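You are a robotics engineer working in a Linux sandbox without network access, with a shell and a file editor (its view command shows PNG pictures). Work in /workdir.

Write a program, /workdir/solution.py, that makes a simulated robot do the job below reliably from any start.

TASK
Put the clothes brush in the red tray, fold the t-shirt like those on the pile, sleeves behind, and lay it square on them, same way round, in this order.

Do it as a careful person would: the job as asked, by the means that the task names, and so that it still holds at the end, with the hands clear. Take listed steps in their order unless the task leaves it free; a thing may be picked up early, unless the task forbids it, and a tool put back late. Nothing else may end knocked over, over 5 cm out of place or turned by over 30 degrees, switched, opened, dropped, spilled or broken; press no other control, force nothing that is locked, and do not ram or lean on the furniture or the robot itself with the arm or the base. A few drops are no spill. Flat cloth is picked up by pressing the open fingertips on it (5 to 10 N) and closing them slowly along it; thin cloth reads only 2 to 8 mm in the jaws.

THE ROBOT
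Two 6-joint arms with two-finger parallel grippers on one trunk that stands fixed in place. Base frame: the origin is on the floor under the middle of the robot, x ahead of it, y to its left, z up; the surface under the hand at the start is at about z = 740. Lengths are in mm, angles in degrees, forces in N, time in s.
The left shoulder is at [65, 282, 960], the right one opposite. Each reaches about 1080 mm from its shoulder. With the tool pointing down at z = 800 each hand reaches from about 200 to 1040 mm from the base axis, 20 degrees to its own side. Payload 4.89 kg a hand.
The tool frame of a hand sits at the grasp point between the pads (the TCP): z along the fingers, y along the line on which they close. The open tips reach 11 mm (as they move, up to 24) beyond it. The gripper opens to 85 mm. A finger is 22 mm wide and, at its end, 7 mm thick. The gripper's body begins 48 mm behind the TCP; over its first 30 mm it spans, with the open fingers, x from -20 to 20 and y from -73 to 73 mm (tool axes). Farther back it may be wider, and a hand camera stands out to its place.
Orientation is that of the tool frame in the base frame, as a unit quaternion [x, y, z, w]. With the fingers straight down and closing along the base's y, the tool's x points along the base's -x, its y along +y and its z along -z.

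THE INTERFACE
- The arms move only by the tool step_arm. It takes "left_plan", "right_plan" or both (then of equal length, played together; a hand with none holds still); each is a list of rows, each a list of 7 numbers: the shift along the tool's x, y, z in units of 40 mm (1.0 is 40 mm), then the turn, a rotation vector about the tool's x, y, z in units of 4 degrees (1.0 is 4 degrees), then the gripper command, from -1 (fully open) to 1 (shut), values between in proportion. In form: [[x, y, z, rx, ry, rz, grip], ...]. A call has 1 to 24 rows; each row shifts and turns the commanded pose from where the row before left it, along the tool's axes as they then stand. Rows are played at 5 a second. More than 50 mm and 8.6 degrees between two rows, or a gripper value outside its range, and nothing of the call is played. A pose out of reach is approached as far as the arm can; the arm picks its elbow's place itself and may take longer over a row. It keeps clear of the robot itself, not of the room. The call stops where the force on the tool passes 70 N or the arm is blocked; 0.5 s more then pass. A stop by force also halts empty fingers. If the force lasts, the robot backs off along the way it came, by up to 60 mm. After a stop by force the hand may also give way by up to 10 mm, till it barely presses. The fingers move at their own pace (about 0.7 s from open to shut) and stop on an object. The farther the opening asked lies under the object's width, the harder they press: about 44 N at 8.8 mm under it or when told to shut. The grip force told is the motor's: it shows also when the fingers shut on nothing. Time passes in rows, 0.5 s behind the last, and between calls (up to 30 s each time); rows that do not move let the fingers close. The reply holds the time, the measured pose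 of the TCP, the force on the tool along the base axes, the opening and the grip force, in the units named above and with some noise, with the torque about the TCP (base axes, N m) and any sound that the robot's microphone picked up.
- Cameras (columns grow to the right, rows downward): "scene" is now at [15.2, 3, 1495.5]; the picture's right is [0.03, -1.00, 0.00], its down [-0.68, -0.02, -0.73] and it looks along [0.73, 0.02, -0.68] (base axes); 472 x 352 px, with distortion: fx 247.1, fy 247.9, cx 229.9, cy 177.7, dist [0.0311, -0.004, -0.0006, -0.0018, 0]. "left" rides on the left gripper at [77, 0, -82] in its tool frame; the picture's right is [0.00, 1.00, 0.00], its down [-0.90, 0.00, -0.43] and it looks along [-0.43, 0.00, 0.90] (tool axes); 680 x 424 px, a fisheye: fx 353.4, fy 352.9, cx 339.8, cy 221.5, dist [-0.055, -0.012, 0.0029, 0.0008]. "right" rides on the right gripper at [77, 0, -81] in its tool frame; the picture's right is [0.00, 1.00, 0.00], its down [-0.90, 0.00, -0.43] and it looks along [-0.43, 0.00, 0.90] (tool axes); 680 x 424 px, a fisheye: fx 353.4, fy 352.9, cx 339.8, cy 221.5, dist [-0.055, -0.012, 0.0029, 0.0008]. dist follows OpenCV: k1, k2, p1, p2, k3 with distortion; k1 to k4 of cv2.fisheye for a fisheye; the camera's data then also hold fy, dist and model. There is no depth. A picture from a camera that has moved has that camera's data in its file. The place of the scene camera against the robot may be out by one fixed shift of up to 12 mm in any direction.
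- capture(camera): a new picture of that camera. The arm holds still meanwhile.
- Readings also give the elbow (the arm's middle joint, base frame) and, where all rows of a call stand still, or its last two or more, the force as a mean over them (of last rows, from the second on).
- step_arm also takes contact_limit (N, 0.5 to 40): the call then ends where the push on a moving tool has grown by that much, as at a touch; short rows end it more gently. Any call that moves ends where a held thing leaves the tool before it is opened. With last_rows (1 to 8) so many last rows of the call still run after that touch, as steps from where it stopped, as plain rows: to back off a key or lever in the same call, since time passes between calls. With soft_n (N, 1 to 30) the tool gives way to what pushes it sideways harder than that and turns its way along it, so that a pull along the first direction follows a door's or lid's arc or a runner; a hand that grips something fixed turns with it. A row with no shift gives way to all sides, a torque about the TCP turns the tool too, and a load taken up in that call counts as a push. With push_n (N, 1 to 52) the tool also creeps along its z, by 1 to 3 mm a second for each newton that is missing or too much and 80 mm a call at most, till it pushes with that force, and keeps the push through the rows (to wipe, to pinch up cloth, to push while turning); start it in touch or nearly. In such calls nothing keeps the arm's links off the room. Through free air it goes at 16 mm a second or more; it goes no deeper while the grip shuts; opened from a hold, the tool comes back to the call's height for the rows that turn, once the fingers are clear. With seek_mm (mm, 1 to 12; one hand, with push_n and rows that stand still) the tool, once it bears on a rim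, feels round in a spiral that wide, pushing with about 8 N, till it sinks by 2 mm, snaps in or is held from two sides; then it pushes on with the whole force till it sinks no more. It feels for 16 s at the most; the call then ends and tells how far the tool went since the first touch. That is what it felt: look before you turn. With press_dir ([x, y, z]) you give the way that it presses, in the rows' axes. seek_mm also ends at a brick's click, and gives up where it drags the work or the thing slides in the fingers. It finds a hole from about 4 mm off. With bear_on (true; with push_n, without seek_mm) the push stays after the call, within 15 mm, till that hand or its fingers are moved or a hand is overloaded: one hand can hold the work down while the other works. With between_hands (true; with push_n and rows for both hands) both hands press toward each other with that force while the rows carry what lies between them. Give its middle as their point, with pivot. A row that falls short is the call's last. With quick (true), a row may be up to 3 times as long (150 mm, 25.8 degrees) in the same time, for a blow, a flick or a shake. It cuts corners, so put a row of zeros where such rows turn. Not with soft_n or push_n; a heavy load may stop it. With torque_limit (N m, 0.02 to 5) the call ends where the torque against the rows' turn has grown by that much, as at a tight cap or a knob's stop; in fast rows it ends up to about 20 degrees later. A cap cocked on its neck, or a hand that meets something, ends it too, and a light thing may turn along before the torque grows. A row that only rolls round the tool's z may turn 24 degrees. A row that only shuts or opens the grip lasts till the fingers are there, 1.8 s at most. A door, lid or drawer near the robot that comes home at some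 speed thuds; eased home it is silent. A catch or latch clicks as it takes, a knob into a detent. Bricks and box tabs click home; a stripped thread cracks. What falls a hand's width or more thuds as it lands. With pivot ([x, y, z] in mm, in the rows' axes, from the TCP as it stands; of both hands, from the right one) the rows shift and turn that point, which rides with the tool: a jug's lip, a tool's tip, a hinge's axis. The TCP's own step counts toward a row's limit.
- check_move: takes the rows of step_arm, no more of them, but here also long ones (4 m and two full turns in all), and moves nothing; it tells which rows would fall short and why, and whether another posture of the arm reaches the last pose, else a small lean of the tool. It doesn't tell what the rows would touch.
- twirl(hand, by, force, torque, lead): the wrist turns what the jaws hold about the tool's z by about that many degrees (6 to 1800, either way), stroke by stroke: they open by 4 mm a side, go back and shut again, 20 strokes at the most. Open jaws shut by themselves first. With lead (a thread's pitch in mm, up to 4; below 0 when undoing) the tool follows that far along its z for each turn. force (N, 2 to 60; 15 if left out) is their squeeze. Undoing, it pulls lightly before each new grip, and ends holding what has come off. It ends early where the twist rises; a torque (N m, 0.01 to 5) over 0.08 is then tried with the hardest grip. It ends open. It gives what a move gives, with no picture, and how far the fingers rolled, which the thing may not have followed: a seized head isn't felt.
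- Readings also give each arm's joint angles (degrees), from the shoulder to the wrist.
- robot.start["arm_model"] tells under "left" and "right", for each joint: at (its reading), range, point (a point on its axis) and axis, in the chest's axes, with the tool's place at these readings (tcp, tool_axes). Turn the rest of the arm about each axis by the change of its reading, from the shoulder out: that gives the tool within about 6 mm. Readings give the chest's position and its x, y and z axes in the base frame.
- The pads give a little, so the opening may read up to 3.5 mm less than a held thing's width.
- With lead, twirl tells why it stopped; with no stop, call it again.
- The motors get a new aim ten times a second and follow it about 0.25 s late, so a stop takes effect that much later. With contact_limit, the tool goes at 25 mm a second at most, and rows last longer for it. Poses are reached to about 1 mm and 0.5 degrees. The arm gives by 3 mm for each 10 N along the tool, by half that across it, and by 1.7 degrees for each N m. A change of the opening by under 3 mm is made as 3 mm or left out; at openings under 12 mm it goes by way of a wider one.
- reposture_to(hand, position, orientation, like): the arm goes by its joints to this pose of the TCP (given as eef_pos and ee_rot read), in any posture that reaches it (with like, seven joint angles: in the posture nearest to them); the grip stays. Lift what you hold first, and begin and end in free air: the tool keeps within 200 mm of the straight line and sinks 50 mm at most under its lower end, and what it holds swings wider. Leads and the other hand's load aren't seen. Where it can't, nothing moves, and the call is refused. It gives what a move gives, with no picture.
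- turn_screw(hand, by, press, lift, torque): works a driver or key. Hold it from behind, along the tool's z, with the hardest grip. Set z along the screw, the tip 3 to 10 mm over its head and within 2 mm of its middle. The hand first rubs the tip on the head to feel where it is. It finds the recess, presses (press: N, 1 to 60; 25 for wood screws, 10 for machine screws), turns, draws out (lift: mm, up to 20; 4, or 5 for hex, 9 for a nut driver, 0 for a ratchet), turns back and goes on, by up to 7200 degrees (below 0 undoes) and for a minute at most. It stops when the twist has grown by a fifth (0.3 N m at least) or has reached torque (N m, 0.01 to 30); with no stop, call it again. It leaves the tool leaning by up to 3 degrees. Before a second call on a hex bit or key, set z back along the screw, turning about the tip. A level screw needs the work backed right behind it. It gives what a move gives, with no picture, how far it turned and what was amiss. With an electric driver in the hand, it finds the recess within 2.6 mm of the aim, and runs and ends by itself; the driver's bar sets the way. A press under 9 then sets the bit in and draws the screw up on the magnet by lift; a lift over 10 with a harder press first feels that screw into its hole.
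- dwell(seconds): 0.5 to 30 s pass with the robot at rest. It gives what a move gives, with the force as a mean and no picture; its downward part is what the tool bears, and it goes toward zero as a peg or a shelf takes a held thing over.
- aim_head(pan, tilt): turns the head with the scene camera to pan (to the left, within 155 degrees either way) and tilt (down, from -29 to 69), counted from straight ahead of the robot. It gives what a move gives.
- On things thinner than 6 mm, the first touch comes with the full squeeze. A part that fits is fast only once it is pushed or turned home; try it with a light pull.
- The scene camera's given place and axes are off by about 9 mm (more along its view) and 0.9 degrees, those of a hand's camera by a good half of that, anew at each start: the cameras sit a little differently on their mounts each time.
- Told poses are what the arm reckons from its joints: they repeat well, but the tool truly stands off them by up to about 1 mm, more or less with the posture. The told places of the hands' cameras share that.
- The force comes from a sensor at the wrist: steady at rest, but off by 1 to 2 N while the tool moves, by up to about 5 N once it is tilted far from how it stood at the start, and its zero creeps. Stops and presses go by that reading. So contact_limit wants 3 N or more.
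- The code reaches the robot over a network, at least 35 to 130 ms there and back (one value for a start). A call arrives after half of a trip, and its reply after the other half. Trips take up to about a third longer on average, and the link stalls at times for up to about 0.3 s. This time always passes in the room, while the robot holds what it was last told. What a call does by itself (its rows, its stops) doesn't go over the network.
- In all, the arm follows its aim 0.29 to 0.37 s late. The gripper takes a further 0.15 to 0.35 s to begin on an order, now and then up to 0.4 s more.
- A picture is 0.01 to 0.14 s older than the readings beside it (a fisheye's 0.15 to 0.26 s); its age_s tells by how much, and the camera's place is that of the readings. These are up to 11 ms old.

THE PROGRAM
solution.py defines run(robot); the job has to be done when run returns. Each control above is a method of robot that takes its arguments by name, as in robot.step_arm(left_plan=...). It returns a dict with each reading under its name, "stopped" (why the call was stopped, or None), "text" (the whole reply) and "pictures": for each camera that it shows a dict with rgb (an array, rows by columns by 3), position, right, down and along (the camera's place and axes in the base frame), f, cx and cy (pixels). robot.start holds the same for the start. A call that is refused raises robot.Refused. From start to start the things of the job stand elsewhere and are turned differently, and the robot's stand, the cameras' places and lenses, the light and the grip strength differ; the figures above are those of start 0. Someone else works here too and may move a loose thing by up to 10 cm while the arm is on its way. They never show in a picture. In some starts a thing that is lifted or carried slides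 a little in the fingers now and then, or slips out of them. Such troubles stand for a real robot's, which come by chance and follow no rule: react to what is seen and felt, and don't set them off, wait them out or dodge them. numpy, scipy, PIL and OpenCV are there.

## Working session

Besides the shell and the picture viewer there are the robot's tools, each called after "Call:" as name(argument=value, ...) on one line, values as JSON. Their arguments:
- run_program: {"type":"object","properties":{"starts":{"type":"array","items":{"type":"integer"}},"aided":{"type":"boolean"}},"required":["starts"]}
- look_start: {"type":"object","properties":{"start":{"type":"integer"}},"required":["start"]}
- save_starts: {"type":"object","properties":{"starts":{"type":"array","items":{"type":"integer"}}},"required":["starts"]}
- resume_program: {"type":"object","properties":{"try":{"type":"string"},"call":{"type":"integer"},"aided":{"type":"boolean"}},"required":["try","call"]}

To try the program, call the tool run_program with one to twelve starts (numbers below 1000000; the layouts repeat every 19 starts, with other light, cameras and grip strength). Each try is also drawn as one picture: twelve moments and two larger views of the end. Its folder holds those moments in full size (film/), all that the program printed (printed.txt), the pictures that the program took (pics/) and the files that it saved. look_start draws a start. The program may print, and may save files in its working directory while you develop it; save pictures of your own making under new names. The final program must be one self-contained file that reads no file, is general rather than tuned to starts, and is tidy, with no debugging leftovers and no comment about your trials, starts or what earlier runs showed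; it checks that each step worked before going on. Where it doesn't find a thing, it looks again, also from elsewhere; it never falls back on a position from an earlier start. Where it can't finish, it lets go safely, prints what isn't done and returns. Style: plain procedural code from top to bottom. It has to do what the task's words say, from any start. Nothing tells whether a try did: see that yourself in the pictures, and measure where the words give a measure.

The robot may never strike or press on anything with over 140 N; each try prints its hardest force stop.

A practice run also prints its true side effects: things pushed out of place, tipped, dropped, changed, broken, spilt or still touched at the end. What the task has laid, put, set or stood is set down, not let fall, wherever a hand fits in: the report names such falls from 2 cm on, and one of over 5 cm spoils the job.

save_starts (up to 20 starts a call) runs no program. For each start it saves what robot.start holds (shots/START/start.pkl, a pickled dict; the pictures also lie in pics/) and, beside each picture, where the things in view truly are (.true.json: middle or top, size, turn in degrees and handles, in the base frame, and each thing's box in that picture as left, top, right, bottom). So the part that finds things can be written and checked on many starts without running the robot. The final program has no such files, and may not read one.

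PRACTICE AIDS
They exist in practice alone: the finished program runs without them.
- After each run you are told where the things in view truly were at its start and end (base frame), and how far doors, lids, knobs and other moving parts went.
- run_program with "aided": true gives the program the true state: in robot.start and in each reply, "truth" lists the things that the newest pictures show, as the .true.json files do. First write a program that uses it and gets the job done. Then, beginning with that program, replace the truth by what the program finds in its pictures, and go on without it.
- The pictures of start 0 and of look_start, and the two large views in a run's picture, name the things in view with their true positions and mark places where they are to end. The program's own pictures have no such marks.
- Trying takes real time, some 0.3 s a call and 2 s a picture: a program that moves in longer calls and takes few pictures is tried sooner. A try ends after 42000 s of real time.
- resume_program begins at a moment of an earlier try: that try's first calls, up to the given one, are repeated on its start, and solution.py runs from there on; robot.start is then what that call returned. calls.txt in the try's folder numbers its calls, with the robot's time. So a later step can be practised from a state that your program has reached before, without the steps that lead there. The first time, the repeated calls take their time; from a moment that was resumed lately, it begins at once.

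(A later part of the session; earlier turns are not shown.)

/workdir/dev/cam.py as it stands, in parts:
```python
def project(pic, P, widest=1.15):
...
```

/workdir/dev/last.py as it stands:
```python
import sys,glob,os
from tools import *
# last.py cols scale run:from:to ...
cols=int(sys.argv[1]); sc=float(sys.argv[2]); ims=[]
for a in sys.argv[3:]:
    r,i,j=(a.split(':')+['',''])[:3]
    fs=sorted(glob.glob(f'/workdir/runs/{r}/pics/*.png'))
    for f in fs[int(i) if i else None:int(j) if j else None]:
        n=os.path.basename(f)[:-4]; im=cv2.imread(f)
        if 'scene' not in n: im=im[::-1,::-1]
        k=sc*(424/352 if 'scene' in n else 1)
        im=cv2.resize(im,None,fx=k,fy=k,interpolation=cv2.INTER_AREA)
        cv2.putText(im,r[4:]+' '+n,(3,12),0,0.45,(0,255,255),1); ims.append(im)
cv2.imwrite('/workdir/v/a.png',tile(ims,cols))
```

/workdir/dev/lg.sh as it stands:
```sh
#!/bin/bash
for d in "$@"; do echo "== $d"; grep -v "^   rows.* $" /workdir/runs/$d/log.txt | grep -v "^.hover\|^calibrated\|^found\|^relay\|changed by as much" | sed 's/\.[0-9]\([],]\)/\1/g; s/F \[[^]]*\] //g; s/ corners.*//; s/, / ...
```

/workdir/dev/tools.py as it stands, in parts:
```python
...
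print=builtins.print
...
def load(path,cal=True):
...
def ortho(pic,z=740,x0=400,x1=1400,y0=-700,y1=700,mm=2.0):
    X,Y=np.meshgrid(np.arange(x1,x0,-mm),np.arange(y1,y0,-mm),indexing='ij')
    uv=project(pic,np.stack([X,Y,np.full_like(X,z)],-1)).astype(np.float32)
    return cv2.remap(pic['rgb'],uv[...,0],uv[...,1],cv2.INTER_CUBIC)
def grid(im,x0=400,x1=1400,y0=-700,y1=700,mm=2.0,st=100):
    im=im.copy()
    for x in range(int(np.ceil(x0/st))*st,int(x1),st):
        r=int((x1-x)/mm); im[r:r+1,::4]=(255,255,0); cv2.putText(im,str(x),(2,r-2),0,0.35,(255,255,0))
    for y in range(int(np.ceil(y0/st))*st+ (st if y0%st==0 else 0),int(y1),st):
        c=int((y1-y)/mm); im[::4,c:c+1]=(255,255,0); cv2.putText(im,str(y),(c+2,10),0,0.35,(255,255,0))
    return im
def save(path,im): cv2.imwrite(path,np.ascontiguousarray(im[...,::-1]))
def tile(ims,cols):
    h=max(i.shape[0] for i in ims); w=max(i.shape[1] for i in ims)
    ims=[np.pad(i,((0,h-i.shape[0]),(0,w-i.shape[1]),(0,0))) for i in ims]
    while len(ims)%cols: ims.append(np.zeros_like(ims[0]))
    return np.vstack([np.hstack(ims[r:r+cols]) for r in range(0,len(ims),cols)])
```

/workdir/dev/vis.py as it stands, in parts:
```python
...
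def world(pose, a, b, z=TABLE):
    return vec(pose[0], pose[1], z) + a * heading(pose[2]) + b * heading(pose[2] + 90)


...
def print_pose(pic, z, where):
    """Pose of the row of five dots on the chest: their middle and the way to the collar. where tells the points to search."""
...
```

```bash
cd /workdir/dev; ./lg.sh 014_start7 014_start9 014_start16
```

```text
== 014_start7
STEP survey clock 0.0 real 0
brush [ 890. -402.   19.] 779.0 {'name': 'clothes brush','centre': [889,-403,795],'size': [40,120,32],'yaw': -70,'tilt': 0,'foot_top_z': [779,811]}
brush [687. 200.  31.] 740.0 {'name': 'clothes brush','centre': [687,198,756],'size': [40,120,32],'yaw': -59,'tilt': 0,'foot_top_z': [740,772]}
   rows 1 quick True took 1.1 miss 10 stopped in row 1 (left hand): the force on the tool passed its limit at 110 N (the readings are from after the s
tray [739. 883.  10.] True
STEP first_hold clock 75.1 real 81
  truth tip  [[855,-122,743],[829,-18,742],[972,-109,752],[788,-97,741]] neck [879,81,744] open 0.12 top 884.0
  pinch {'left': (array([888., 50.,744.]),-96)}
[pinched] clock 83.4 | l [888,50,774] o 7.4 | r [558,-479,1080] o 85.0 
STEP take_diagonal clock 83.4 real 248
  truth hang  [[652,-114,1263],[751,-104,1388],[815,-36,1411],[748,-22,1173]] neck [801,-13,1495] open 0.09 top 1594.0
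  hang [ 740.  -26. 1162.] 408
  truth tip  [[715,159,751],[743,269,758],[807,330,741],[684,202,741]] neck [792,459,780] open 0.15 top 923.0
  pinch {'right': (array([693.,161.,744.]),95)}
[pinched] clock 98.2 | l [760,445,890] o 4.3 | r [693,162,768] o 4.3 
SPAN 315
  truth hang  [[757,158,1564],[804,95,1144],[749,186,920],[748,149,1546]] neck [747,91,1231] open 0.07 top 1584.0
  hang [740. 188. 930.] 640
  truth tip  [[772,-542,852],[814,-173,741],[790,110,749],[755,-510,822]] neck [829,-216,742] open 0.3 top 885.0
  pinch {'left': (array([765., 95.,744.]),-94)}
[pinched] clock 111.9 | l [765,93,766] o 3.9 | r [764,-536,886] o 3.9 
SPAN 641
  truth hang  [[736,-77,802],[792,-144,1054],[753,5,1553],[711,-154,916]] neck [799,-23,1222] open 0.07 top 1572.0
  hang [740. -72. 837.] 733
  truth tip  [[743,154,741],[784,255,785],[766,789,857],[708,117,776]] neck [849,440,743] open 0.3 top 875.0
  pinch {'right': (array([727.,146.,744.]),84)}
[pinched] clock 124.1 | l [758,769,885] o 3.5 | r [728,146,771] o 7.4 
SPAN 634
  truth hang  [[738,169,1548],[726,93,1287],[751,219,924],[745,140,1546]] neck [630,210,1251] open 0.08 top 1584.0
  hang [740. 208. 971.] 700
  truth tip  [[755,-581,832],[741,-341,780],[735,47,747],[754,-620,868]] neck [658,-302,742] open 0.3 top 898.0
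  pinch {'left': (array([750., 30.,744.]),-103)}
[pinched] clock 143.2 | l [751,28,766] o 5.9 | r [763,-598,888] o 6.2 
SPAN 639
  truth hang  [[757,-28,814],[705,35,1041],[745,-3,1548],[666,-38,895]] neck [766,32,1229] open 0.07 top 1573.0
  hang [740. -58. 835.] 735
  truth tip  [[783,74,742],[751,358,741],[763,786,862],[694,129,741]] neck [757,473,742] open 0.34 top 884.0
  pinch {'right': (array([776., 98.,744.]),89)}
[pinched] clock 156.7 | l [763,769,887] o 4.3 | r [777,98,769] o 7.0 
SPAN 682
  truth hang  [[750,146,1536],[668,209,1234],[786,264,898],[760,313,1117]] neck [769,161,952] open 0.07 top 1586.0
  hang [740. 182. 885.] 700
  truth tip  [[756,-627,847],[699,-270,742],[834,59,741],[824,-226,741]] neck [786,42,742] open 0.25 top 882.0
  pinch {'left': (array([780., 68.,744.]),-89)}
[pinched] clock 175.3 | l [780,65,766] o 6.6 | r [761,-595,885] o 5.9 
SPAN 671
  truth hang  [[727,-112,820],[705,-72,1034],[796,7,1504],[656,-43,967]] neck [766,23,1308] open 0.08 top 1570.0
  hang [ 740. -111.  846.] 724
  truth tip  [[717,60,744],[705,260,755],[779,795,793],[698,224,741]] neck [771,583,742] open 0.28 top 884.0
  pinch {'right': (array([724., 89.,744.]),86)}
[pinched] clock 188.1 | l [765,762,889] o 5.1 | r [724,89,767] o 7.0 
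SPAN 685
[diagonal] clock 191.3 | l [690,402,1299] o 5.1 | r [693,-282,1295] o 7.0 
  truth diagonal  [[690,-310,1278],[656,-97,1073],[704,430,1203],[684,-16,847]] neck [695,322,1024] open 0.15 top 1295.0
  low [700. -12. 862.] print 0.021627073061407442
STEP take_sleeves clock 191.3 real 2447
  truth tip  [[998,-138,742],[853,89,754],[1006,616,786],[679,162,741]] neck [820,505,742] open 0.5 top 875.0
  pinch {'right': (array([694.,156.,744.]),33)}
[pinched] clock 201.2 | l [990,578,880] o 5.1 | r [694,157,766] o 5.1 
  tightened 518 to 619
  truth sleeves  [[682,-100,818],[714,354,776],[690,504,1246],[687,-170,1308]] neck [651,211,1228] open 0.12 top 1333.0
  print 0.0 low [690. 210. 815.] wide 439.0
STEP take_hem clock 206.8 real 2632
  truth hem  [[1021,-103,747],[999,353,742],[672,485,763],[634,-145,743]] neck [620,209,742] open 0.62 top 810.0
  hem {'left': array([1031., 359., 744.]),'right': array([1031.,-100., 744.])} 459.0
  pinch {'left': (array([1012., 267., 744.]),0),'right': (array([1005., -72., 744.]),90)}
[pinched] clock 222.7 | l [1009,266,768] o 3.5 | r [994,-89,786] o 0.0 
[TROUBLE the hem isn't in the hands] clock 222.7 | l [1009,266,768] o 3.5 | r [994,-89,786] o 0.0 
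  truth trouble  [[1024,-102,743],[990,332,742],[676,485,761],[635,-142,743]] neck [620,209,742] open 0.6 top 807.0
== 014_start9
STEP survey clock 0.0 real 0
brush [ 848. -337.    7.] 779.0 {'name': 'clothes brush','centre': [847,-338,795],'size': [40,120,32],'yaw': -83,'tilt': 0,'foot_top_z': [779,811]}
brush [692. 202.  31.] 740.0 {'name': 'clothes brush','centre': [691,201,756],'size': [40,120,32],'yaw': -59,'tilt': 0,'foot_top_z': [740,772]}
   rows 1 quick True took 1.1 miss 10 stopped in row 1 (left hand): the force on the tool passed its limit at 107 N (the readings are from after the s
tray [739. 881.  10.] True
STEP first_hold clock 75.2 real 82
  truth tip  [[885,82,743],[911,-23,742],[767,68,752],[952,57,741]] neck [861,-121,744] open 0.12 top 884.0
  pinch {'left': (array([916., 47.,744.]),-86)}
[pinched] clock 82.3 | l [914,51,780] o 6.8 | r [559,-478,1082] o 85.2 
STEP take_diagonal clock 82.3 real 221
  truth hang  [[736,-1,1399],[702,34,1319],[710,-116,1074],[698,-20,1198]] neck [794,-61,1129] open 0.07 top 1592.0
  hang [ 740. -113. 1071.] 499
  truth tip  [[753,541,742],[678,417,742],[670,66,741],[699,174,741]] neck [811,82,748] open 0.28 top 911.0
  pinch {'right': (array([683., 64.,744.]),76)}
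[pinched] clock 99.6 | l [761,537,889] o 5.6 | r [683,64,767] o 7.6 
SPAN 494
  truth hang  [[758,260,835],[710,88,1056],[744,157,1561],[850,246,968]] neck [828,107,1309] open 0.08 top 1583.0
  hang [740. 243. 875.] 695
  truth tip  [[857,138,759],[663,-97,742],[769,-593,855],[868,-35,741]] neck [776,-333,784] open 0.3 top 885.0
  pinch {'left': (array([853.,111.,744.]),-107)}
[pinched] clock 117.1 | l [853,110,766] o 6.4 | r [768,-590,885] o 6.8 
SPAN 715
[diagonal] clock 119.5 | l [693,414,1297] o 4.0 | r [691,-297,1300] o 6.8 
  truth diagonal  [[692,451,1280],[684,154,959],[691,-300,1270],[718,138,836]] neck [703,-196,1008] open 0.15 top 1306.0
  low [700. 139. 870.] print 0.0
STEP take_sleeves clock 119.5 real 998
  truth tip  [[1021,534,743],[762,239,756],[996,-215,851],[689,223,741]] neck [813,-116,742] open 0.52 top 880.0
  pinch {'left': (array([688.,229.,744.]),-31)}
[pinched] clock 128.8 | l [689,228,767] o 5.2 | r [989,-213,879] o 6.8 
  tightened 537 to 640
  truth sleeves  [[698,390,812],[708,-82,820],[684,-169,1309],[681,469,1307]] neck [667,105,1221] open 0.12 top 1336.0
  print 0.001115324559446799 low [690. 344. 833.] wide 449.0
STEP take_hem clock 135.1 real 1332
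  truth hem  [[1024,400,742],[1020,-70,747],[642,-141,748],[654,446,749]] neck [600,111,704] open 0.62 top 791.0
  hem {'left': array([1025., 398., 744.]),'right': array([1031., -55., 744.])} 453.0
  pinch {'left': (array([994.,307.,744.]),1),'right': (array([1005., -27., 744.]),91)}
[pinched] clock 151.4 | l [992,307,767] o 3.6 | r [980,-50,785] o 0.0 
[TROUBLE the hem isn't in the hands] clock 151.4 | l [992,307,767] o 3.6 | r [980,-50,785] o 0.0 
  truth trouble  [[1027,380,742],[1026,-58,748],[644,-139,749],[655,445,749]] neck [600,111,704] open 0.6 top 791.0
== 014_start16
STEP survey clock 0.0 real 0
brush [ 931. -346.   25.] 779.0 {'name': 'clothes brush','centre': [931,-347,795],'size': [40,120,32],'yaw': -63,'tilt': 0,'foot_top_z': [779,811]}
brush [694. 201.  31.] 740.0 {'name': 'clothes brush','centre': [694,201,756],'size': [40,120,32],'yaw': -59,'tilt': 0,'foot_top_z': [740,772]}
tray [742. 883.  10.] True
STEP first_hold clock 78.0 real 81
  truth tip  [[855,-122,743],[829,-18,742],[972,-109,752],[788,-97,741]] neck [879,81,744] open 0.12 top 884.0
  pinch {'left': (array([885., 53.,744.]),-95)}
[pinched] clock 86.6 | l [884,53,773] o 5.9 | r [561,-479,1081] o 85.1 
STEP take_diagonal clock 86.6 real 230
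  truth hang  [[676,-96,1232],[742,-87,1360],[827,-50,1420],[767,14,1174]] neck [785,-29,1494] open 0.09 top 1582.0
  hang [ 740.  -20. 1170.] 400
  truth tip  [[674,-30,742],[755,23,742],[783,269,752],[760,215,741]] neck [788,425,790] open 0.22 top 895.0
  pinch {'right': (array([681.,-11.,744.]),73)}
[pinched] clock 100.3 | l [760,440,892] o 4.3 | r [681,-11,769] o 6.5 
SPAN 475
  truth hang  [[758,142,1553],[797,103,1419],[821,327,1008],[774,166,1060]] neck [684,244,968] open 0.1 top 1586.0
  hang [740. 321. 919.] 651
  truth tip  [[771,-571,860],[790,-431,781],[853,45,741],[776,-110,741]] neck [655,15,744] open 0.32 top 895.0
  pinch {'left': (array([639., 44.,744.]),-80)}
[pinched] clock 113.8 | l [639,44,767] o 6.8 | r [760,-547,887] o 5.6 
SPAN 616
  truth hang  [[718,-138,886],[805,-132,980],[789,-23,1361],[711,-58,1151]] neck [746,-6,1516] open 0.08 top 1578.0
  hang [ 740. -130. 1063.] 700
  truth tip  [[700,54,742],[855,125,746],[815,600,741],[710,394,741]] neck [767,719,812] open 0.28 top 886.0
  pinch {'right': (array([703., 77.,744.]),93)}
[pinched] clock 130.8 | l [768,735,888] o 5.9 | r [703,77,767] o 5.9 
SPAN 672
  truth hang  [[747,130,1544],[670,144,1177],[821,103,834],[784,231,1057]] neck [678,178,907] open 0.08 top 1578.0
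  hang [740. 149. 861.] 709
  truth tip  [[763,-641,881],[698,-288,741],[709,-4,741],[859,-111,756]] neck [676,50,773] open 0.33 top 891.0
  pinch {'left': (array([759., 63.,744.]),-103)}
[pinched] clock 149.7 | l [758,62,768] o 6.5 | r [763,-610,894] o 3.6 
SPAN 684
  truth hang  [[772,-67,850],[665,-64,1037],[748,-26,1495],[640,-25,1055]] neck [723,49,1413] open 0.08 top 1576.0
  hang [740. -79. 924.] 700
  truth tip  [[806,18,751],[700,244,744],[780,687,799],[735,314,741]] neck [781,642,748] open 0.28 top 886.0
  pinch {'right': (array([810., 50.,744.]),87)}
[pinched] clock 164.3 | l [765,737,888] o 3.6 | r [811,50,766] o 4.0 
SPAN 699
[diagonal] clock 166.7 | l [689,408,1300] o 3.6 | r [690,-289,1297] o 4.0 
  truth diagonal  [[681,-322,1283],[687,-26,921],[712,366,1207],[657,57,885]] neck [687,356,1103] open 0.16 top 1297.0
  low [700.  38. 873.] print 0.0272680145152929
  truth hang  [[742,134,1542],[765,97,1174],[776,146,846],[717,127,1055]] neck [783,121,921] open 0.06 top 1591.0
  hang [740. 223. 844.] 726
  truth tip  [[750,-654,872],[725,-281,742],[757,139,751],[738,-196,741]] neck [769,44,742] open 0.28 top 883.0
  pinch {'left': (array([758.,115.,744.]),-111)}
[pinched] clock 185.8 | l [758,112,765] o 5.2 | r [760,-622,887] o 3.6 
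SPAN 744
[diagonal] clock 189.0 | l [690,433,1295] o 4.9 | r [689,-313,1298] o 3.6 
  truth diagonal  [[678,-346,1284],[705,-7,953],[689,456,1285],[688,-64,820]] neck [681,285,961] open 0.12 top 1295.0
  low [700. -60. 838.] print 0.03386937382086066
STEP take_sleeves clock 189.0 real 2341
  truth tip  [[1018,-151,745],[794,169,742],[990,633,871],[681,124,741]] neck [766,472,742] open 0.56 top 878.0
  pinch {'right': (array([689.,131.,744.]),30)}
[pinched] clock 204.4 | l [989,609,880] o 4.9 | r [689,132,767] o 7.6 
  tightened 567 to 678
  truth sleeves  [[681,-131,836],[693,330,826],[679,511,1330],[688,-198,1313]] neck [655,149,1197] open 0.11 top 1336.0
  print 0.0 low [690. 283. 844.] wide 463.0
STEP take_hem clock 210.9 real 2663
  truth hem  [[990,-135,742],[998,338,749],[630,480,741],[643,-180,745]] neck [613,150,742] open 0.56 top 798.0
  hem {'left': array([998.,335.,744.]),'right': array([ 986.,-127., 744.])} 462.0
  pinch {'left': (array([970.,243.,744.]),-1),'right': (array([961.,-98.,744.]),89)}
[pinched] clock 235.3 | l [970,243,766] o 3.6 | r [960,-106,767] o 2.0 
STEP take_shoulder clock 235.3 real 2902
  truth upside down  [[656,-49,1421],[651,233,1294],[622,340,796],[614,-109,864]] neck [652,122,743] open 0.11 top 1421.0
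  truth collar  [[1181,158,756],[1052,291,921],[594,344,715],[726,-100,741]] neck [653,126,746] open 0.57 top 1009.0
  dots [2,1,0,-1] [734. 125. 744.] pitch 24.2 error 2.8
  chest [ 734.  125. -174.] shoulder [ 120. -141.]
  pinch {'right': (array([623.,254.,744.]),4)}
[pinched] clock 254.7 | l [1000,281,1010] o 3.6 | r [623,255,766] o 6.5 
STEP fold_sides clock 254.7 real 3089
  tightened 487 to 581
  truth line  [[778,584,892],[733,538,1187],[705,-8,1150],[803,78,749]] neck [742,-37,1086] open 0.11 top 1280.0
STEP measure_strip clock 269.7 real 3207
  truth strip  [[797,623,742],[697,566,742],[746,20,752],[690,136,741]] neck [806,-23,747] open 0.46 top 784.0
  strip [757.7 -61.5 -89] length 693.0 widths [243. 246. 222. 246. 243. 249. 249. 252. 255. 246.] edges [-121.  128.] chest None
STEP fetch_pile clock 271.7 real 3217
  pile [ 942.5757323  -361.29299367   12.20265911] [([947,-362,769],13.0),([939,-358,750],10.0)]
[dragged] clock 280.6 | l [692,298,1169] o 85.1 | r [741,-259,781] o 86.4 
  pile [ 734.91208658 -268.36284141   10.19340698] [([742,-269,769],11.0),([735,-265,750],8.0)]
STEP lay_on_pile clock 283.2 real 3227
  pinch {'left': (array([867.,308.,740.]),0),'right': (array([652.,307.,740.]),0)}
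[pinched] clock 296.2 | l [868,306,768] o 3.2 | r [650,307,768] o 7.2 
[TROUBLE a hand fell short] clock 299.9 | l [867,105,1035] o 2.9 | r [653,83,1072] o 7.2 
  truth trouble  [[776,176,742],[603,75,797],[692,85,755],[750,124,741]] neck [796,-11,745] open 0.15 top 1068.0
```

```bash
cd /workdir/dev; ls ../runs/014_start16/pics/*.png | tail -16 | xargs -n1 basename | tr '\n' ' '; python3 last.py 3 0.75 014_start16:-14:-2
```

```text
114_scene.png 116_scene.png 118_left.png 123_scene.png 126_right.png 132_scene.png 135_left.png 136_right.png 142_scene.png 145_right.png 151_scene.png 153_scene.png 157_left.png 159_right.png 165_right.png 171_scene.png 
```

View /workdir/v/a.png

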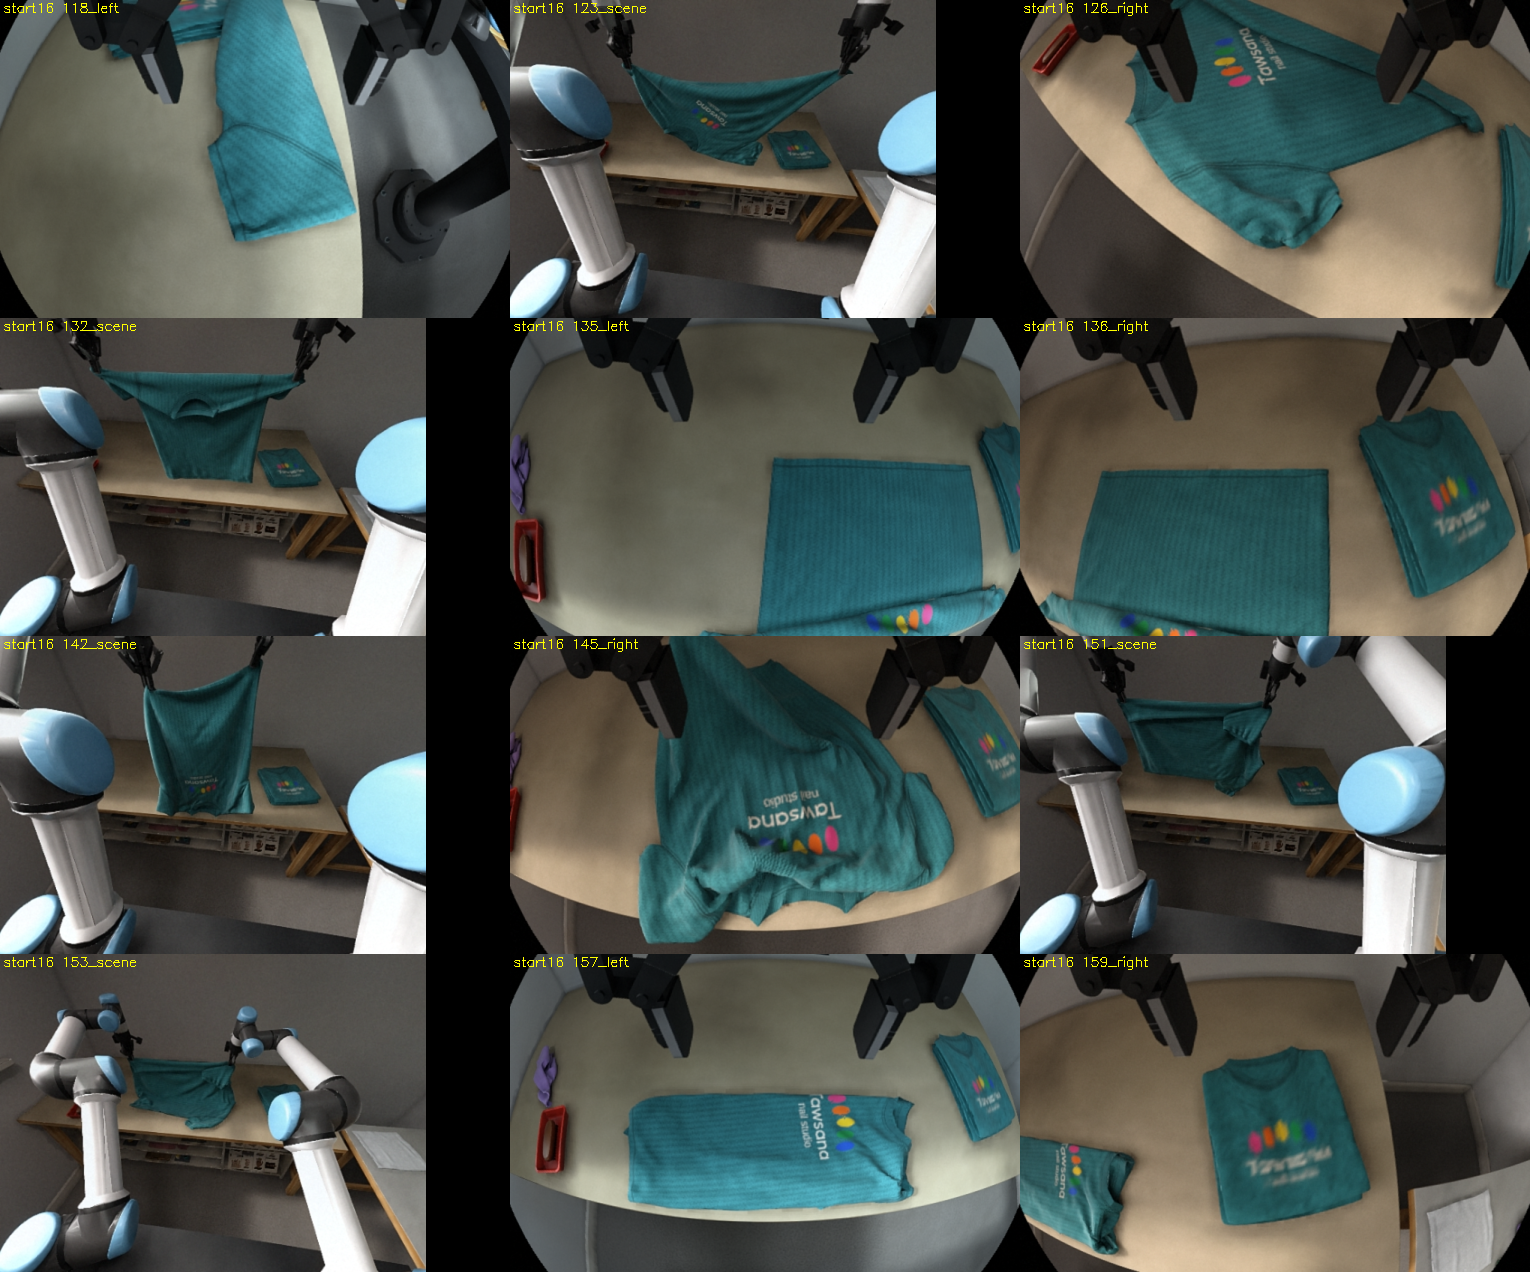

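```bash
cd /workdir/dev; python3 last.py 3 0.75 014_start3:-13:-4 014_start5:-4:-1
```

```text
(no output)
```

View /workdir/v/a.png

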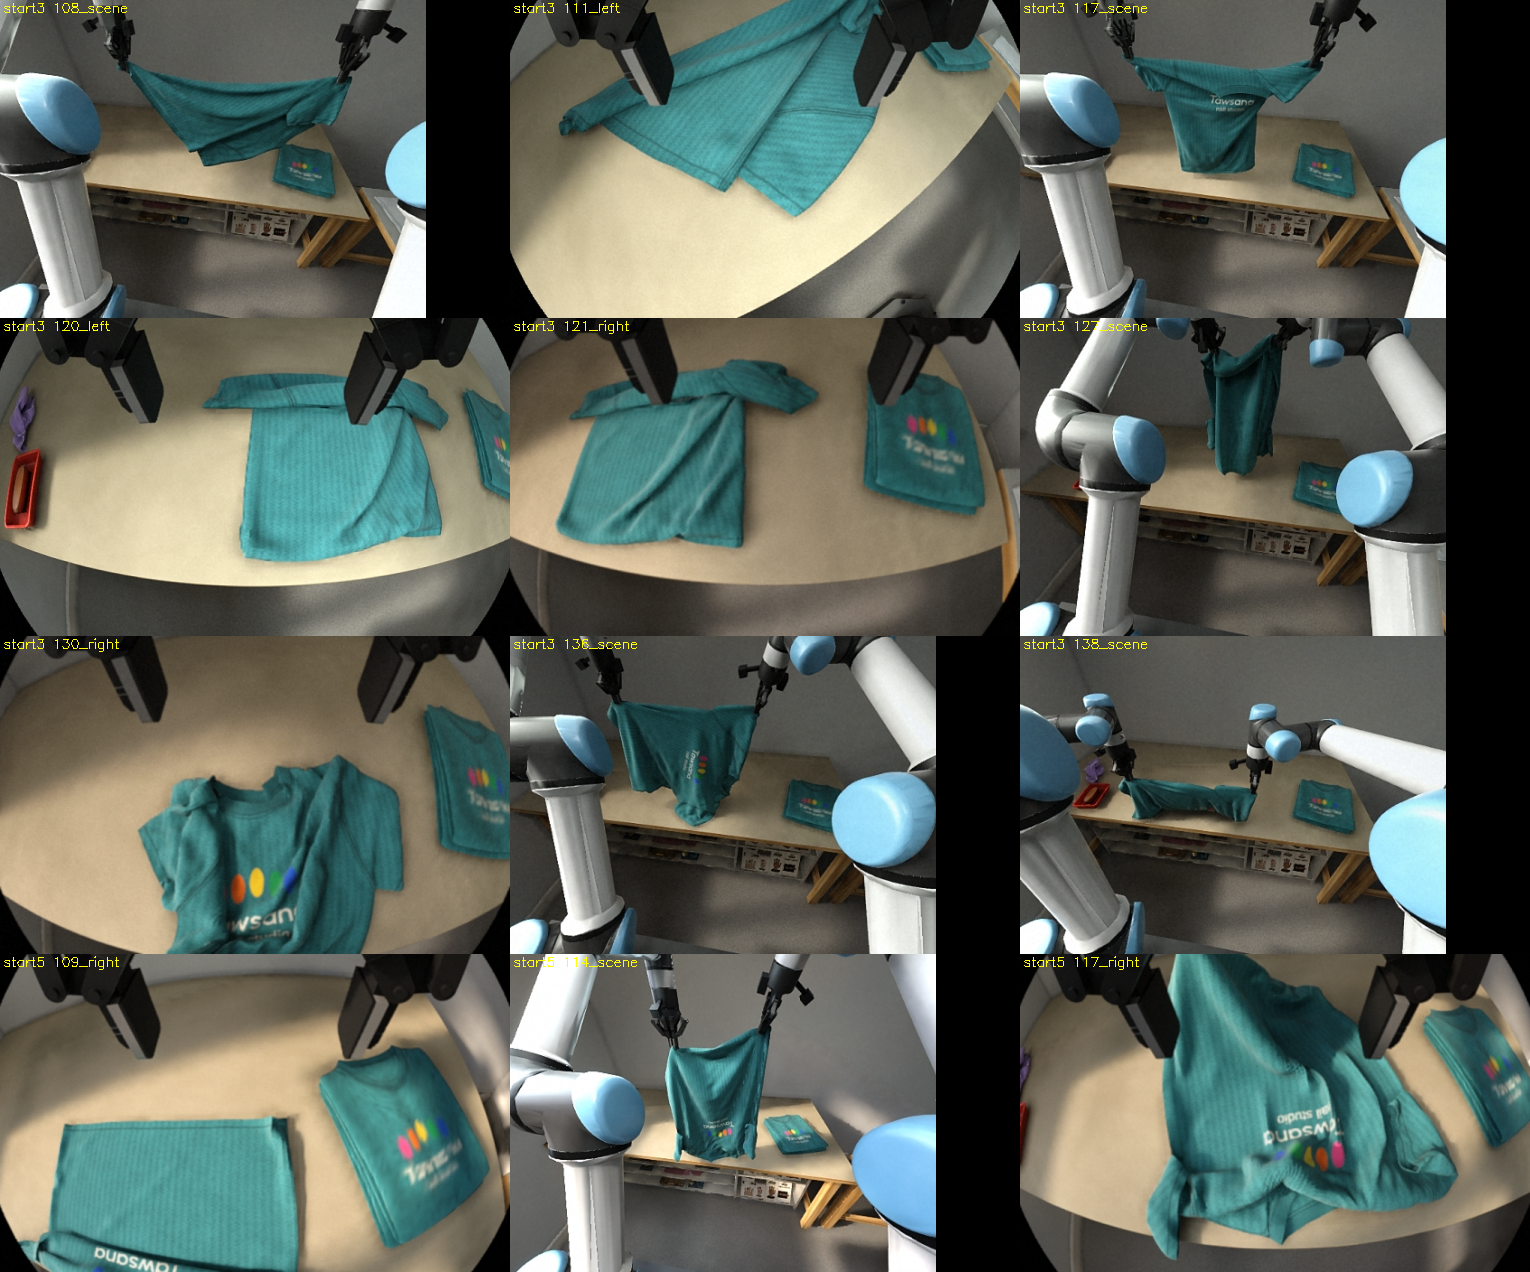

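```bash
cd /workdir/dev; cat > /tmp/t.py <<'E'
import sys,glob; sys.path.insert(0,'/workdir/dev')
from tools import *
ims=[]
for s,k in ((0,-7),(3,-12),(5,-7),(7,-5),(9,-5),(16,-12)):
    fs=sorted(glob.glob(f'/workdir/runs/014_start{s}/pics/*.png'))
    f=fs[k]; print(f)
    pic=load(f)
    im=grid(ortho(pic,744,560,1100,-300,700,1.4),560,1100,-300,700,1.4)
    cv2.putText(im,str(s),(30,30),0,1,(255,0,0),2)
    ims.append(im)
save('/workdir/v/a.png',tile(ims,2))
E
python3 /tmp/t.py
```

```text
/workdir/runs/014_start0/pics/110_left.png
/workdir/runs/014_start3/pics/111_left.png
/workdir/runs/014_start5/pics/097_right.png
/workdir/runs/014_start7/pics/132_right.png
/workdir/runs/014_start9/pics/096_left.png
/workdir/runs/014_start16/pics/126_right.png
```

View /workdir/v/a.png

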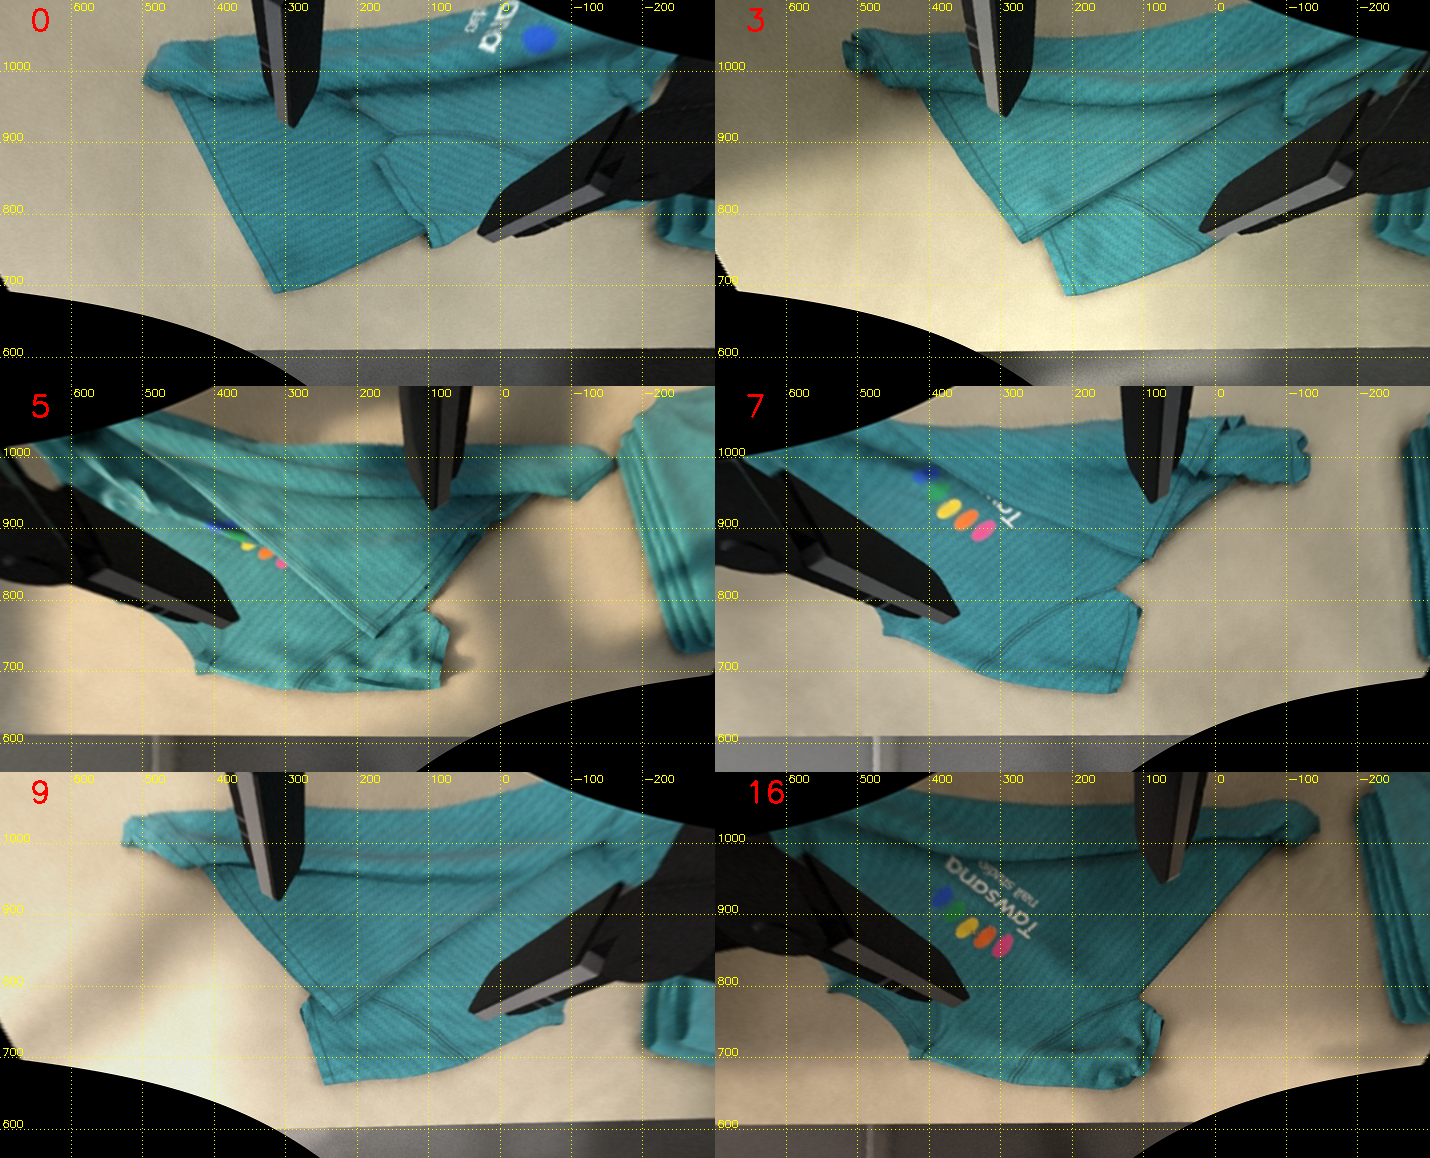

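```bash
cd /workdir/dev; grep -n -B8 -A6 "passed its limit" ../runs/014_start7/log.txt | cut -c1-260; grep -n -B3 -A1 "fell short" ../runs/014_start16/log.txt | cut -c1-200; tail -32 ../runs/014_start16/printed.txt | head -5; cat e10.py; cat > /tmp/t.py <<'E'
import sys,glob; sys.path.insert(0,'/workdir/dev')
from tools import *
ims=[]
for f in ('014_start7/pics/132_right','014_start16/pics/126_right','014_start5/pics/097_right'):
    pic=load('/workdir/runs/'+f)
    c=print_pose(pic,745,lambda G:G[...,1]>0); print(c)
    if c is None: continue
    a,b=np.meshgrid(np.arange(250,-300,-1.),np.arange(450,-200,-1.),indexing='ij')
    uv=project(pic,world(c,a[...,None],b[...,None],744)).astype(np.float32)
    im=cv2.remap(pic['rgb'],uv[...,0],uv[...,1],cv2.INTER_CUBIC)
    im=np.clip(im*(150/im.mean()),0,255).astype(np.uint8)
    ims.append(grid(im,-300,250,-200,450,1.0,50))
save('/workdir/v/a.png',tile(ims,2))
E
python3 /tmp/t.py
```

```text
28-   rows 3 quick True took 2.0 miss 0 
29-   rows 6 quick True took 2.0 miss 2 
30-   rows 4 quick True took 1.7 miss 0 
31-brush [687. 200.  31.] 740.0 {'name': 'clothes brush', 'centre': [687.0, 198.0, 756.0], 'size': [40.0, 120.0, 32.0], 'yaw': -59.0, 'tilt': 0, 'foot_top_z': [740.0, 772.0]}
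32-   rows 4 quick True took 2.5 miss 1 
33-   rows 1 quick False took 2.0 miss 1 
34-   rows 1 quick False took 1.7 miss 0 
35-   rows 8 quick False took 2.4 miss 1 
36:   rows 1 quick True took 1.1 miss 10 stopped in row 1 (left hand): the force on the tool passed its limit at 110 N (the readings are from after the stop); the commanded pose is now the measured one
37-   rows 3 quick False took 1.7 miss 1 
38-   rows 3 quick True took 1.5 miss 1 
39-   rows 5 quick True took 2.0 miss 1 
40-   rows 1 quick False took 1.5 miss 1 
41-   rows 1 quick False took 1.5 miss 1 
42-   rows 9 quick False took 2.6 miss 2 
171-   rows 5 quick True took 1.8 miss 3 
172-[pinched] real 3322 clock 296.2 | l [868.0, 306.4, 768.1] F [-1.2, 0.1, 7.2] o 3.2 | r [650.0, 307.7, 768.0] F [0.4, -0.4, 7.2] o 7.2 
173-   rows 12 quick True took 3.7 miss 136 
174:[TROUBLE a hand fell short] real 3358 clock 299.9 | l [867.5, 105.4, 1035.2] F [-0.2, 0.5, -0.6] o 2.9 | r [653.0, 83.5, 1072.4] F [0.8, -0.1, 0.1] o 7.2 
175-  truth trouble H1 H2 S1 S2 [[776, 176, 742], [603, 75, 797], [692, 85, 755], [750, 124, 741]] neck [796, -11, 745] open 0.15 top 1068.0 corners [[613, 22, 768], [915, 66, 862], [822, 219, 742], [


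def survey():
    S["pile"] = search(cloth, PILE, "right", (850, -370))
    brush = search(brown, BRUSH, "right", S["pile"])
    calibrate("right", brown, BRUSH, brush)
    pic = look("right")
    brush, S["pile"] = find(pic, brown(pic), BRUSH, brush), find(pic, cloth(pic), PILE, S["pile"])
    tray = search(red, TRAY, "left", (800, 430))
    calibrate("left", red, TRAY, tray)
    pic = look("left")
    S["tray"] = tray = find(pic, red(pic), TRAY, tray)
    print("found", S["pile"], brush, tray)
    brush_to_tray(brush, tray)
    move_tray(tray, vec(740, 880, 10))


def run(robot):
    import traceback
    np.set_printoptions(suppress=True, linewidth=200)
    begin(robot)
    try:
        survey()
        S["strip"] = vec(772, -115, -90)
        go({"left": REST["left"]})
        fetch_pile()
        go({"right": (vec(640, 100, 1080), tool(0), SHUT), "left": (vec(880, 400, 1080), tool(0), SHUT)})
        go(across(vec(760, 60), -75, 122, 1170, 0, 60))
        put_on_pile(122)
        say("off")
        check_stack()
        return_pile()
        print('home',S['home'],'tray',S['tray'])
        return_tray()
    except Trouble as e:
        say("TROUBLE " + str(e))
        print(S["last"]["text"][:900])
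    except Exception:
        print(traceback.format_exc())
  dots [2, 1, 0, -1, -2] [933. 367. 745.] pitch 28.1 error 7.3
[ 932.97065731  367.00245116 -224.38568399]
  dots [2, 1, 0, -1, -2] [887. 342. 745.] pitch 27.2 error 7.1
[ 886.86620818  341.95155381 -219.27166992]
None
```

View /workdir/v/a.png

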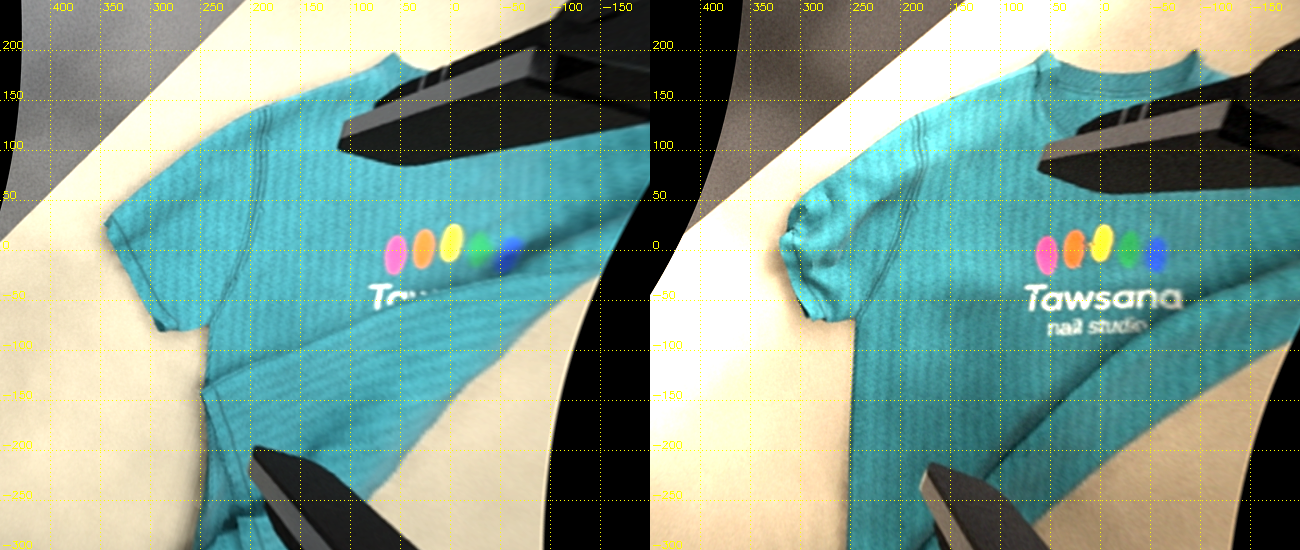

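```bash
cd /workdir/dev; sed -n '/STEP take_diagonal/,$p' ../runs/014_start16/log.txt | grep -v truth | tail -75 | cut -c1-130; cat > /tmp/t.py <<'E'
import sys,glob; sys.path.insert(0,'/workdir/dev')
from tools import *
ims=[]
for f in ('014_start16/pics/135_left','014_start16/pics/157_left'):
    pic=load('/workdir/runs/'+f)
    ims.append(grid(ortho(pic,744,560,1100,-250,750,1.4),560,1100,-250,750,1.4))
for s in (9,7):
    f=sorted(glob.glob(f'/workdir/runs/014_start{s}/pics/*left.png'))[-1]
    ims.append(grid(ortho(load(f),744,560,1100,-250,750,1.4),560,1100,-250,750,1.4))
save('/workdir/v/a.png',tile(ims,2))
E
python3 /tmp/t.py
```

```text
[pinched] real 1688 clock 149.7 | l [758.6, 62.2, 768.9] F [1.3, 0.8, 7.5] o 6.5 | r [763.3, -610.2, 894.3] F [0.4, 0.4, 0.8] o 3.
SPAN 684
   rows 11 quick True took 4.3 miss 5 
  hang [740. -79. 924.] 700
   rows 13 quick True took 4.5 miss 6 
  pinch {'right': (array([810.,  50., 744.]), 87)}
   rows 4 quick True took 1.7 miss 1 
[pinched] real 1980 clock 164.3 | l [765.6, 737.2, 888.3] F [-0.2, -0.1, 0.2] o 3.6 | r [811.4, 50.0, 766.1] F [0.8, -0.1, 6.9] o 
SPAN 699
   rows 8 quick True took 2.4 miss 3 
[diagonal] real 2020 clock 166.7 | l [689.4, 408.3, 1300.2] F [-0.4, -0.5, -0.5] o 3.6 | r [690.3, -289.0, 1297.1] F [0.1, 1.1, -0
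  low [700.  38. 873.] print 0.0272680145152929
   rows 10 quick True took 3.9 miss 2 
  hang [740. 223. 844.] 726
   rows 13 quick True took 4.4 miss 5 
  pinch {'left': (array([758., 115., 744.]), -111)}
   rows 4 quick True took 2.6 miss 3 
[pinched] real 2296 clock 185.8 | l [758.9, 112.1, 765.9] F [0.2, 0.4, 7.1] o 5.2 | r [760.7, -622.1, 887.0] F [0.3, 0.2, 0.4] o 3
SPAN 744
   rows 8 quick True took 3.2 miss 4 
[diagonal] real 2338 clock 189.0 | l [690.0, 433.2, 1295.8] F [-0.1, -0.6, -1.2] o 4.9 | r [689.1, -313.7, 1298.7] F [0.3, 1.0, 0.
  low [700. -60. 838.] print 0.03386937382086066
STEP take_sleeves clock 189.0 real 2341
   rows 8 quick True took 2.7 miss 2 
   rows 8 quick True took 2.5 miss 1 
  pinch {'right': (array([689., 131., 744.]), 30)}
   rows 4 quick True took 1.8 miss 1 
[pinched] real 2558 clock 204.4 | l [989.1, 609.7, 880.7] F [-0.5, 0.3, -0.3] o 4.9 | r [689.2, 132.3, 767.6] F [1.6, -0.2, 6.5] o
   rows 8 quick True took 3.2 miss 8 
   rows 13 quick False took 3.3 miss 9 stopped in row 13 (left hand): the force on the tool changed by as much as was asked; the c
  tightened 567 to 678
[taut] real 2661 clock 210.9 | l [681.0, 488.5, 1341.3] F [0.3, -0.9, -0.6] o 4.9 | r [685.7, -189.9, 1334.3] F [0.5, 1.7, 0.2] o 
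  print 0.0 low [690. 283. 844.] wide 463.0
STEP take_hem clock 210.9 real 2663
   rows 14 quick True took 4.7 miss 2 
   rows 12 quick True took 4.3 miss 2 
  hem {'left': array([998., 335., 744.]), 'right': array([ 986., -127.,  744.])} 462.0
  pinch {'left': (array([970., 243., 744.]), -1), 'right': (array([961., -98., 744.]), 89)}
   rows 8 quick True took 2.7 miss 1 
[pinched] real 2902 clock 235.3 | l [970.1, 243.6, 766.1] F [-1.8, 0.1, 6.4] o 3.6 | r [960.5, -106.9, 767.0] F [1.3, -0.9, 9.5] o
STEP take_shoulder clock 235.3 real 2902
   rows 11 quick True took 3.0 miss 7 
   rows 10 quick True took 3.3 miss 2 
   rows 11 quick True took 3.1 miss 2 
  dots [2, 1, 0, -1] [734. 125. 744.] pitch 24.2 error 2.8
  chest [ 734.  125. -174.] shoulder [ 120. -141.]
  pinch {'right': (array([623., 254., 744.]), 4)}
   rows 5 quick True took 2.1 miss 1 
[pinched] real 3089 clock 254.7 | l [1000.9, 281.1, 1010.5] F [0.3, -0.1, -1.0] o 3.6 | r [623.3, 255.5, 766.8] F [0.9, 1.2, 6.9] 
STEP fold_sides clock 254.7 real 3089
   rows 7 quick True took 2.5 miss 4 
   rows 11 quick False took 3.0 miss 8 stopped in row 11 (left hand): the force on the tool changed by as much as was asked; the c
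  tightened 487 to 581
[taut] real 3132 clock 260.2 | l [761.0, 542.0, 1280.7] F [0.0, -2.0, -1.1] o 3.6 | r [762.1, -38.9, 1278.6] F [0.5, 1.5, 0.1] o 4
   rows 17 quick False took 4.5 miss 2 
   rows 11 quick False took 3.1 miss 4 
   rows 6 quick False took 1.9 miss 3 
STEP measure_strip clock 269.7 real 3207
   rows 6 quick True took 2.0 miss 3 
  strip [757.7 -61.5 -89.7] length 693.0 widths [243. 246. 222. 246. 243. 249. 249. 252. 255. 246.] edges [-121.  128.] chest None
STEP fetch_pile clock 271.7 real 3217
   rows 4 quick True took 2.1 miss 2 
  pile [ 942.5757323  -361.29299367   12.20265911] [([947.0, -362.0, 769.0], 13.0), ([939.0, -358.0, 750.0], 10.0)]
   rows 9 quick True took 2.9 miss 2 
   rows 16 quick False took 3.9 miss 7 
[dragged] real 3224 clock 280.6 | l [692.5, 298.9, 1169.7] F [-0.1, 0.3, -0.2] o 85.1 | r [741.4, -259.4, 781.4] F [7.8, -2.9, 13.
   rows 4 quick True took 1.7 miss 1 
  pile [ 734.91208658 -268.36284141   10.19340698] [([742.0, -269.0, 769.0], 11.0), ([735.0, -265.0, 750.0], 8.0)]
STEP lay_on_pile clock 283.2 real 3227
   rows 5 quick True took 2.3 miss 2 
  pinch {'left': (array([867., 308., 740.]), 0), 'right': (array([652., 307., 740.]), 0)}
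   rows 5 quick True took 1.8 miss 3 
[pinched] real 3322 clock 296.2 | l [868.0, 306.4, 768.1] F [-1.2, 0.1, 7.2] o 3.2 | r [650.0, 307.7, 768.0] F [0.4, -0.4, 7.2] o 
   rows 12 quick True took 3.7 miss 136 
[TROUBLE a hand fell short] real 3358 clock 299.9 | l [867.5, 105.4, 1035.2] F [-0.2, 0.5, -0.6] o 2.9 | r [653.0, 83.5, 1072.4] F
```

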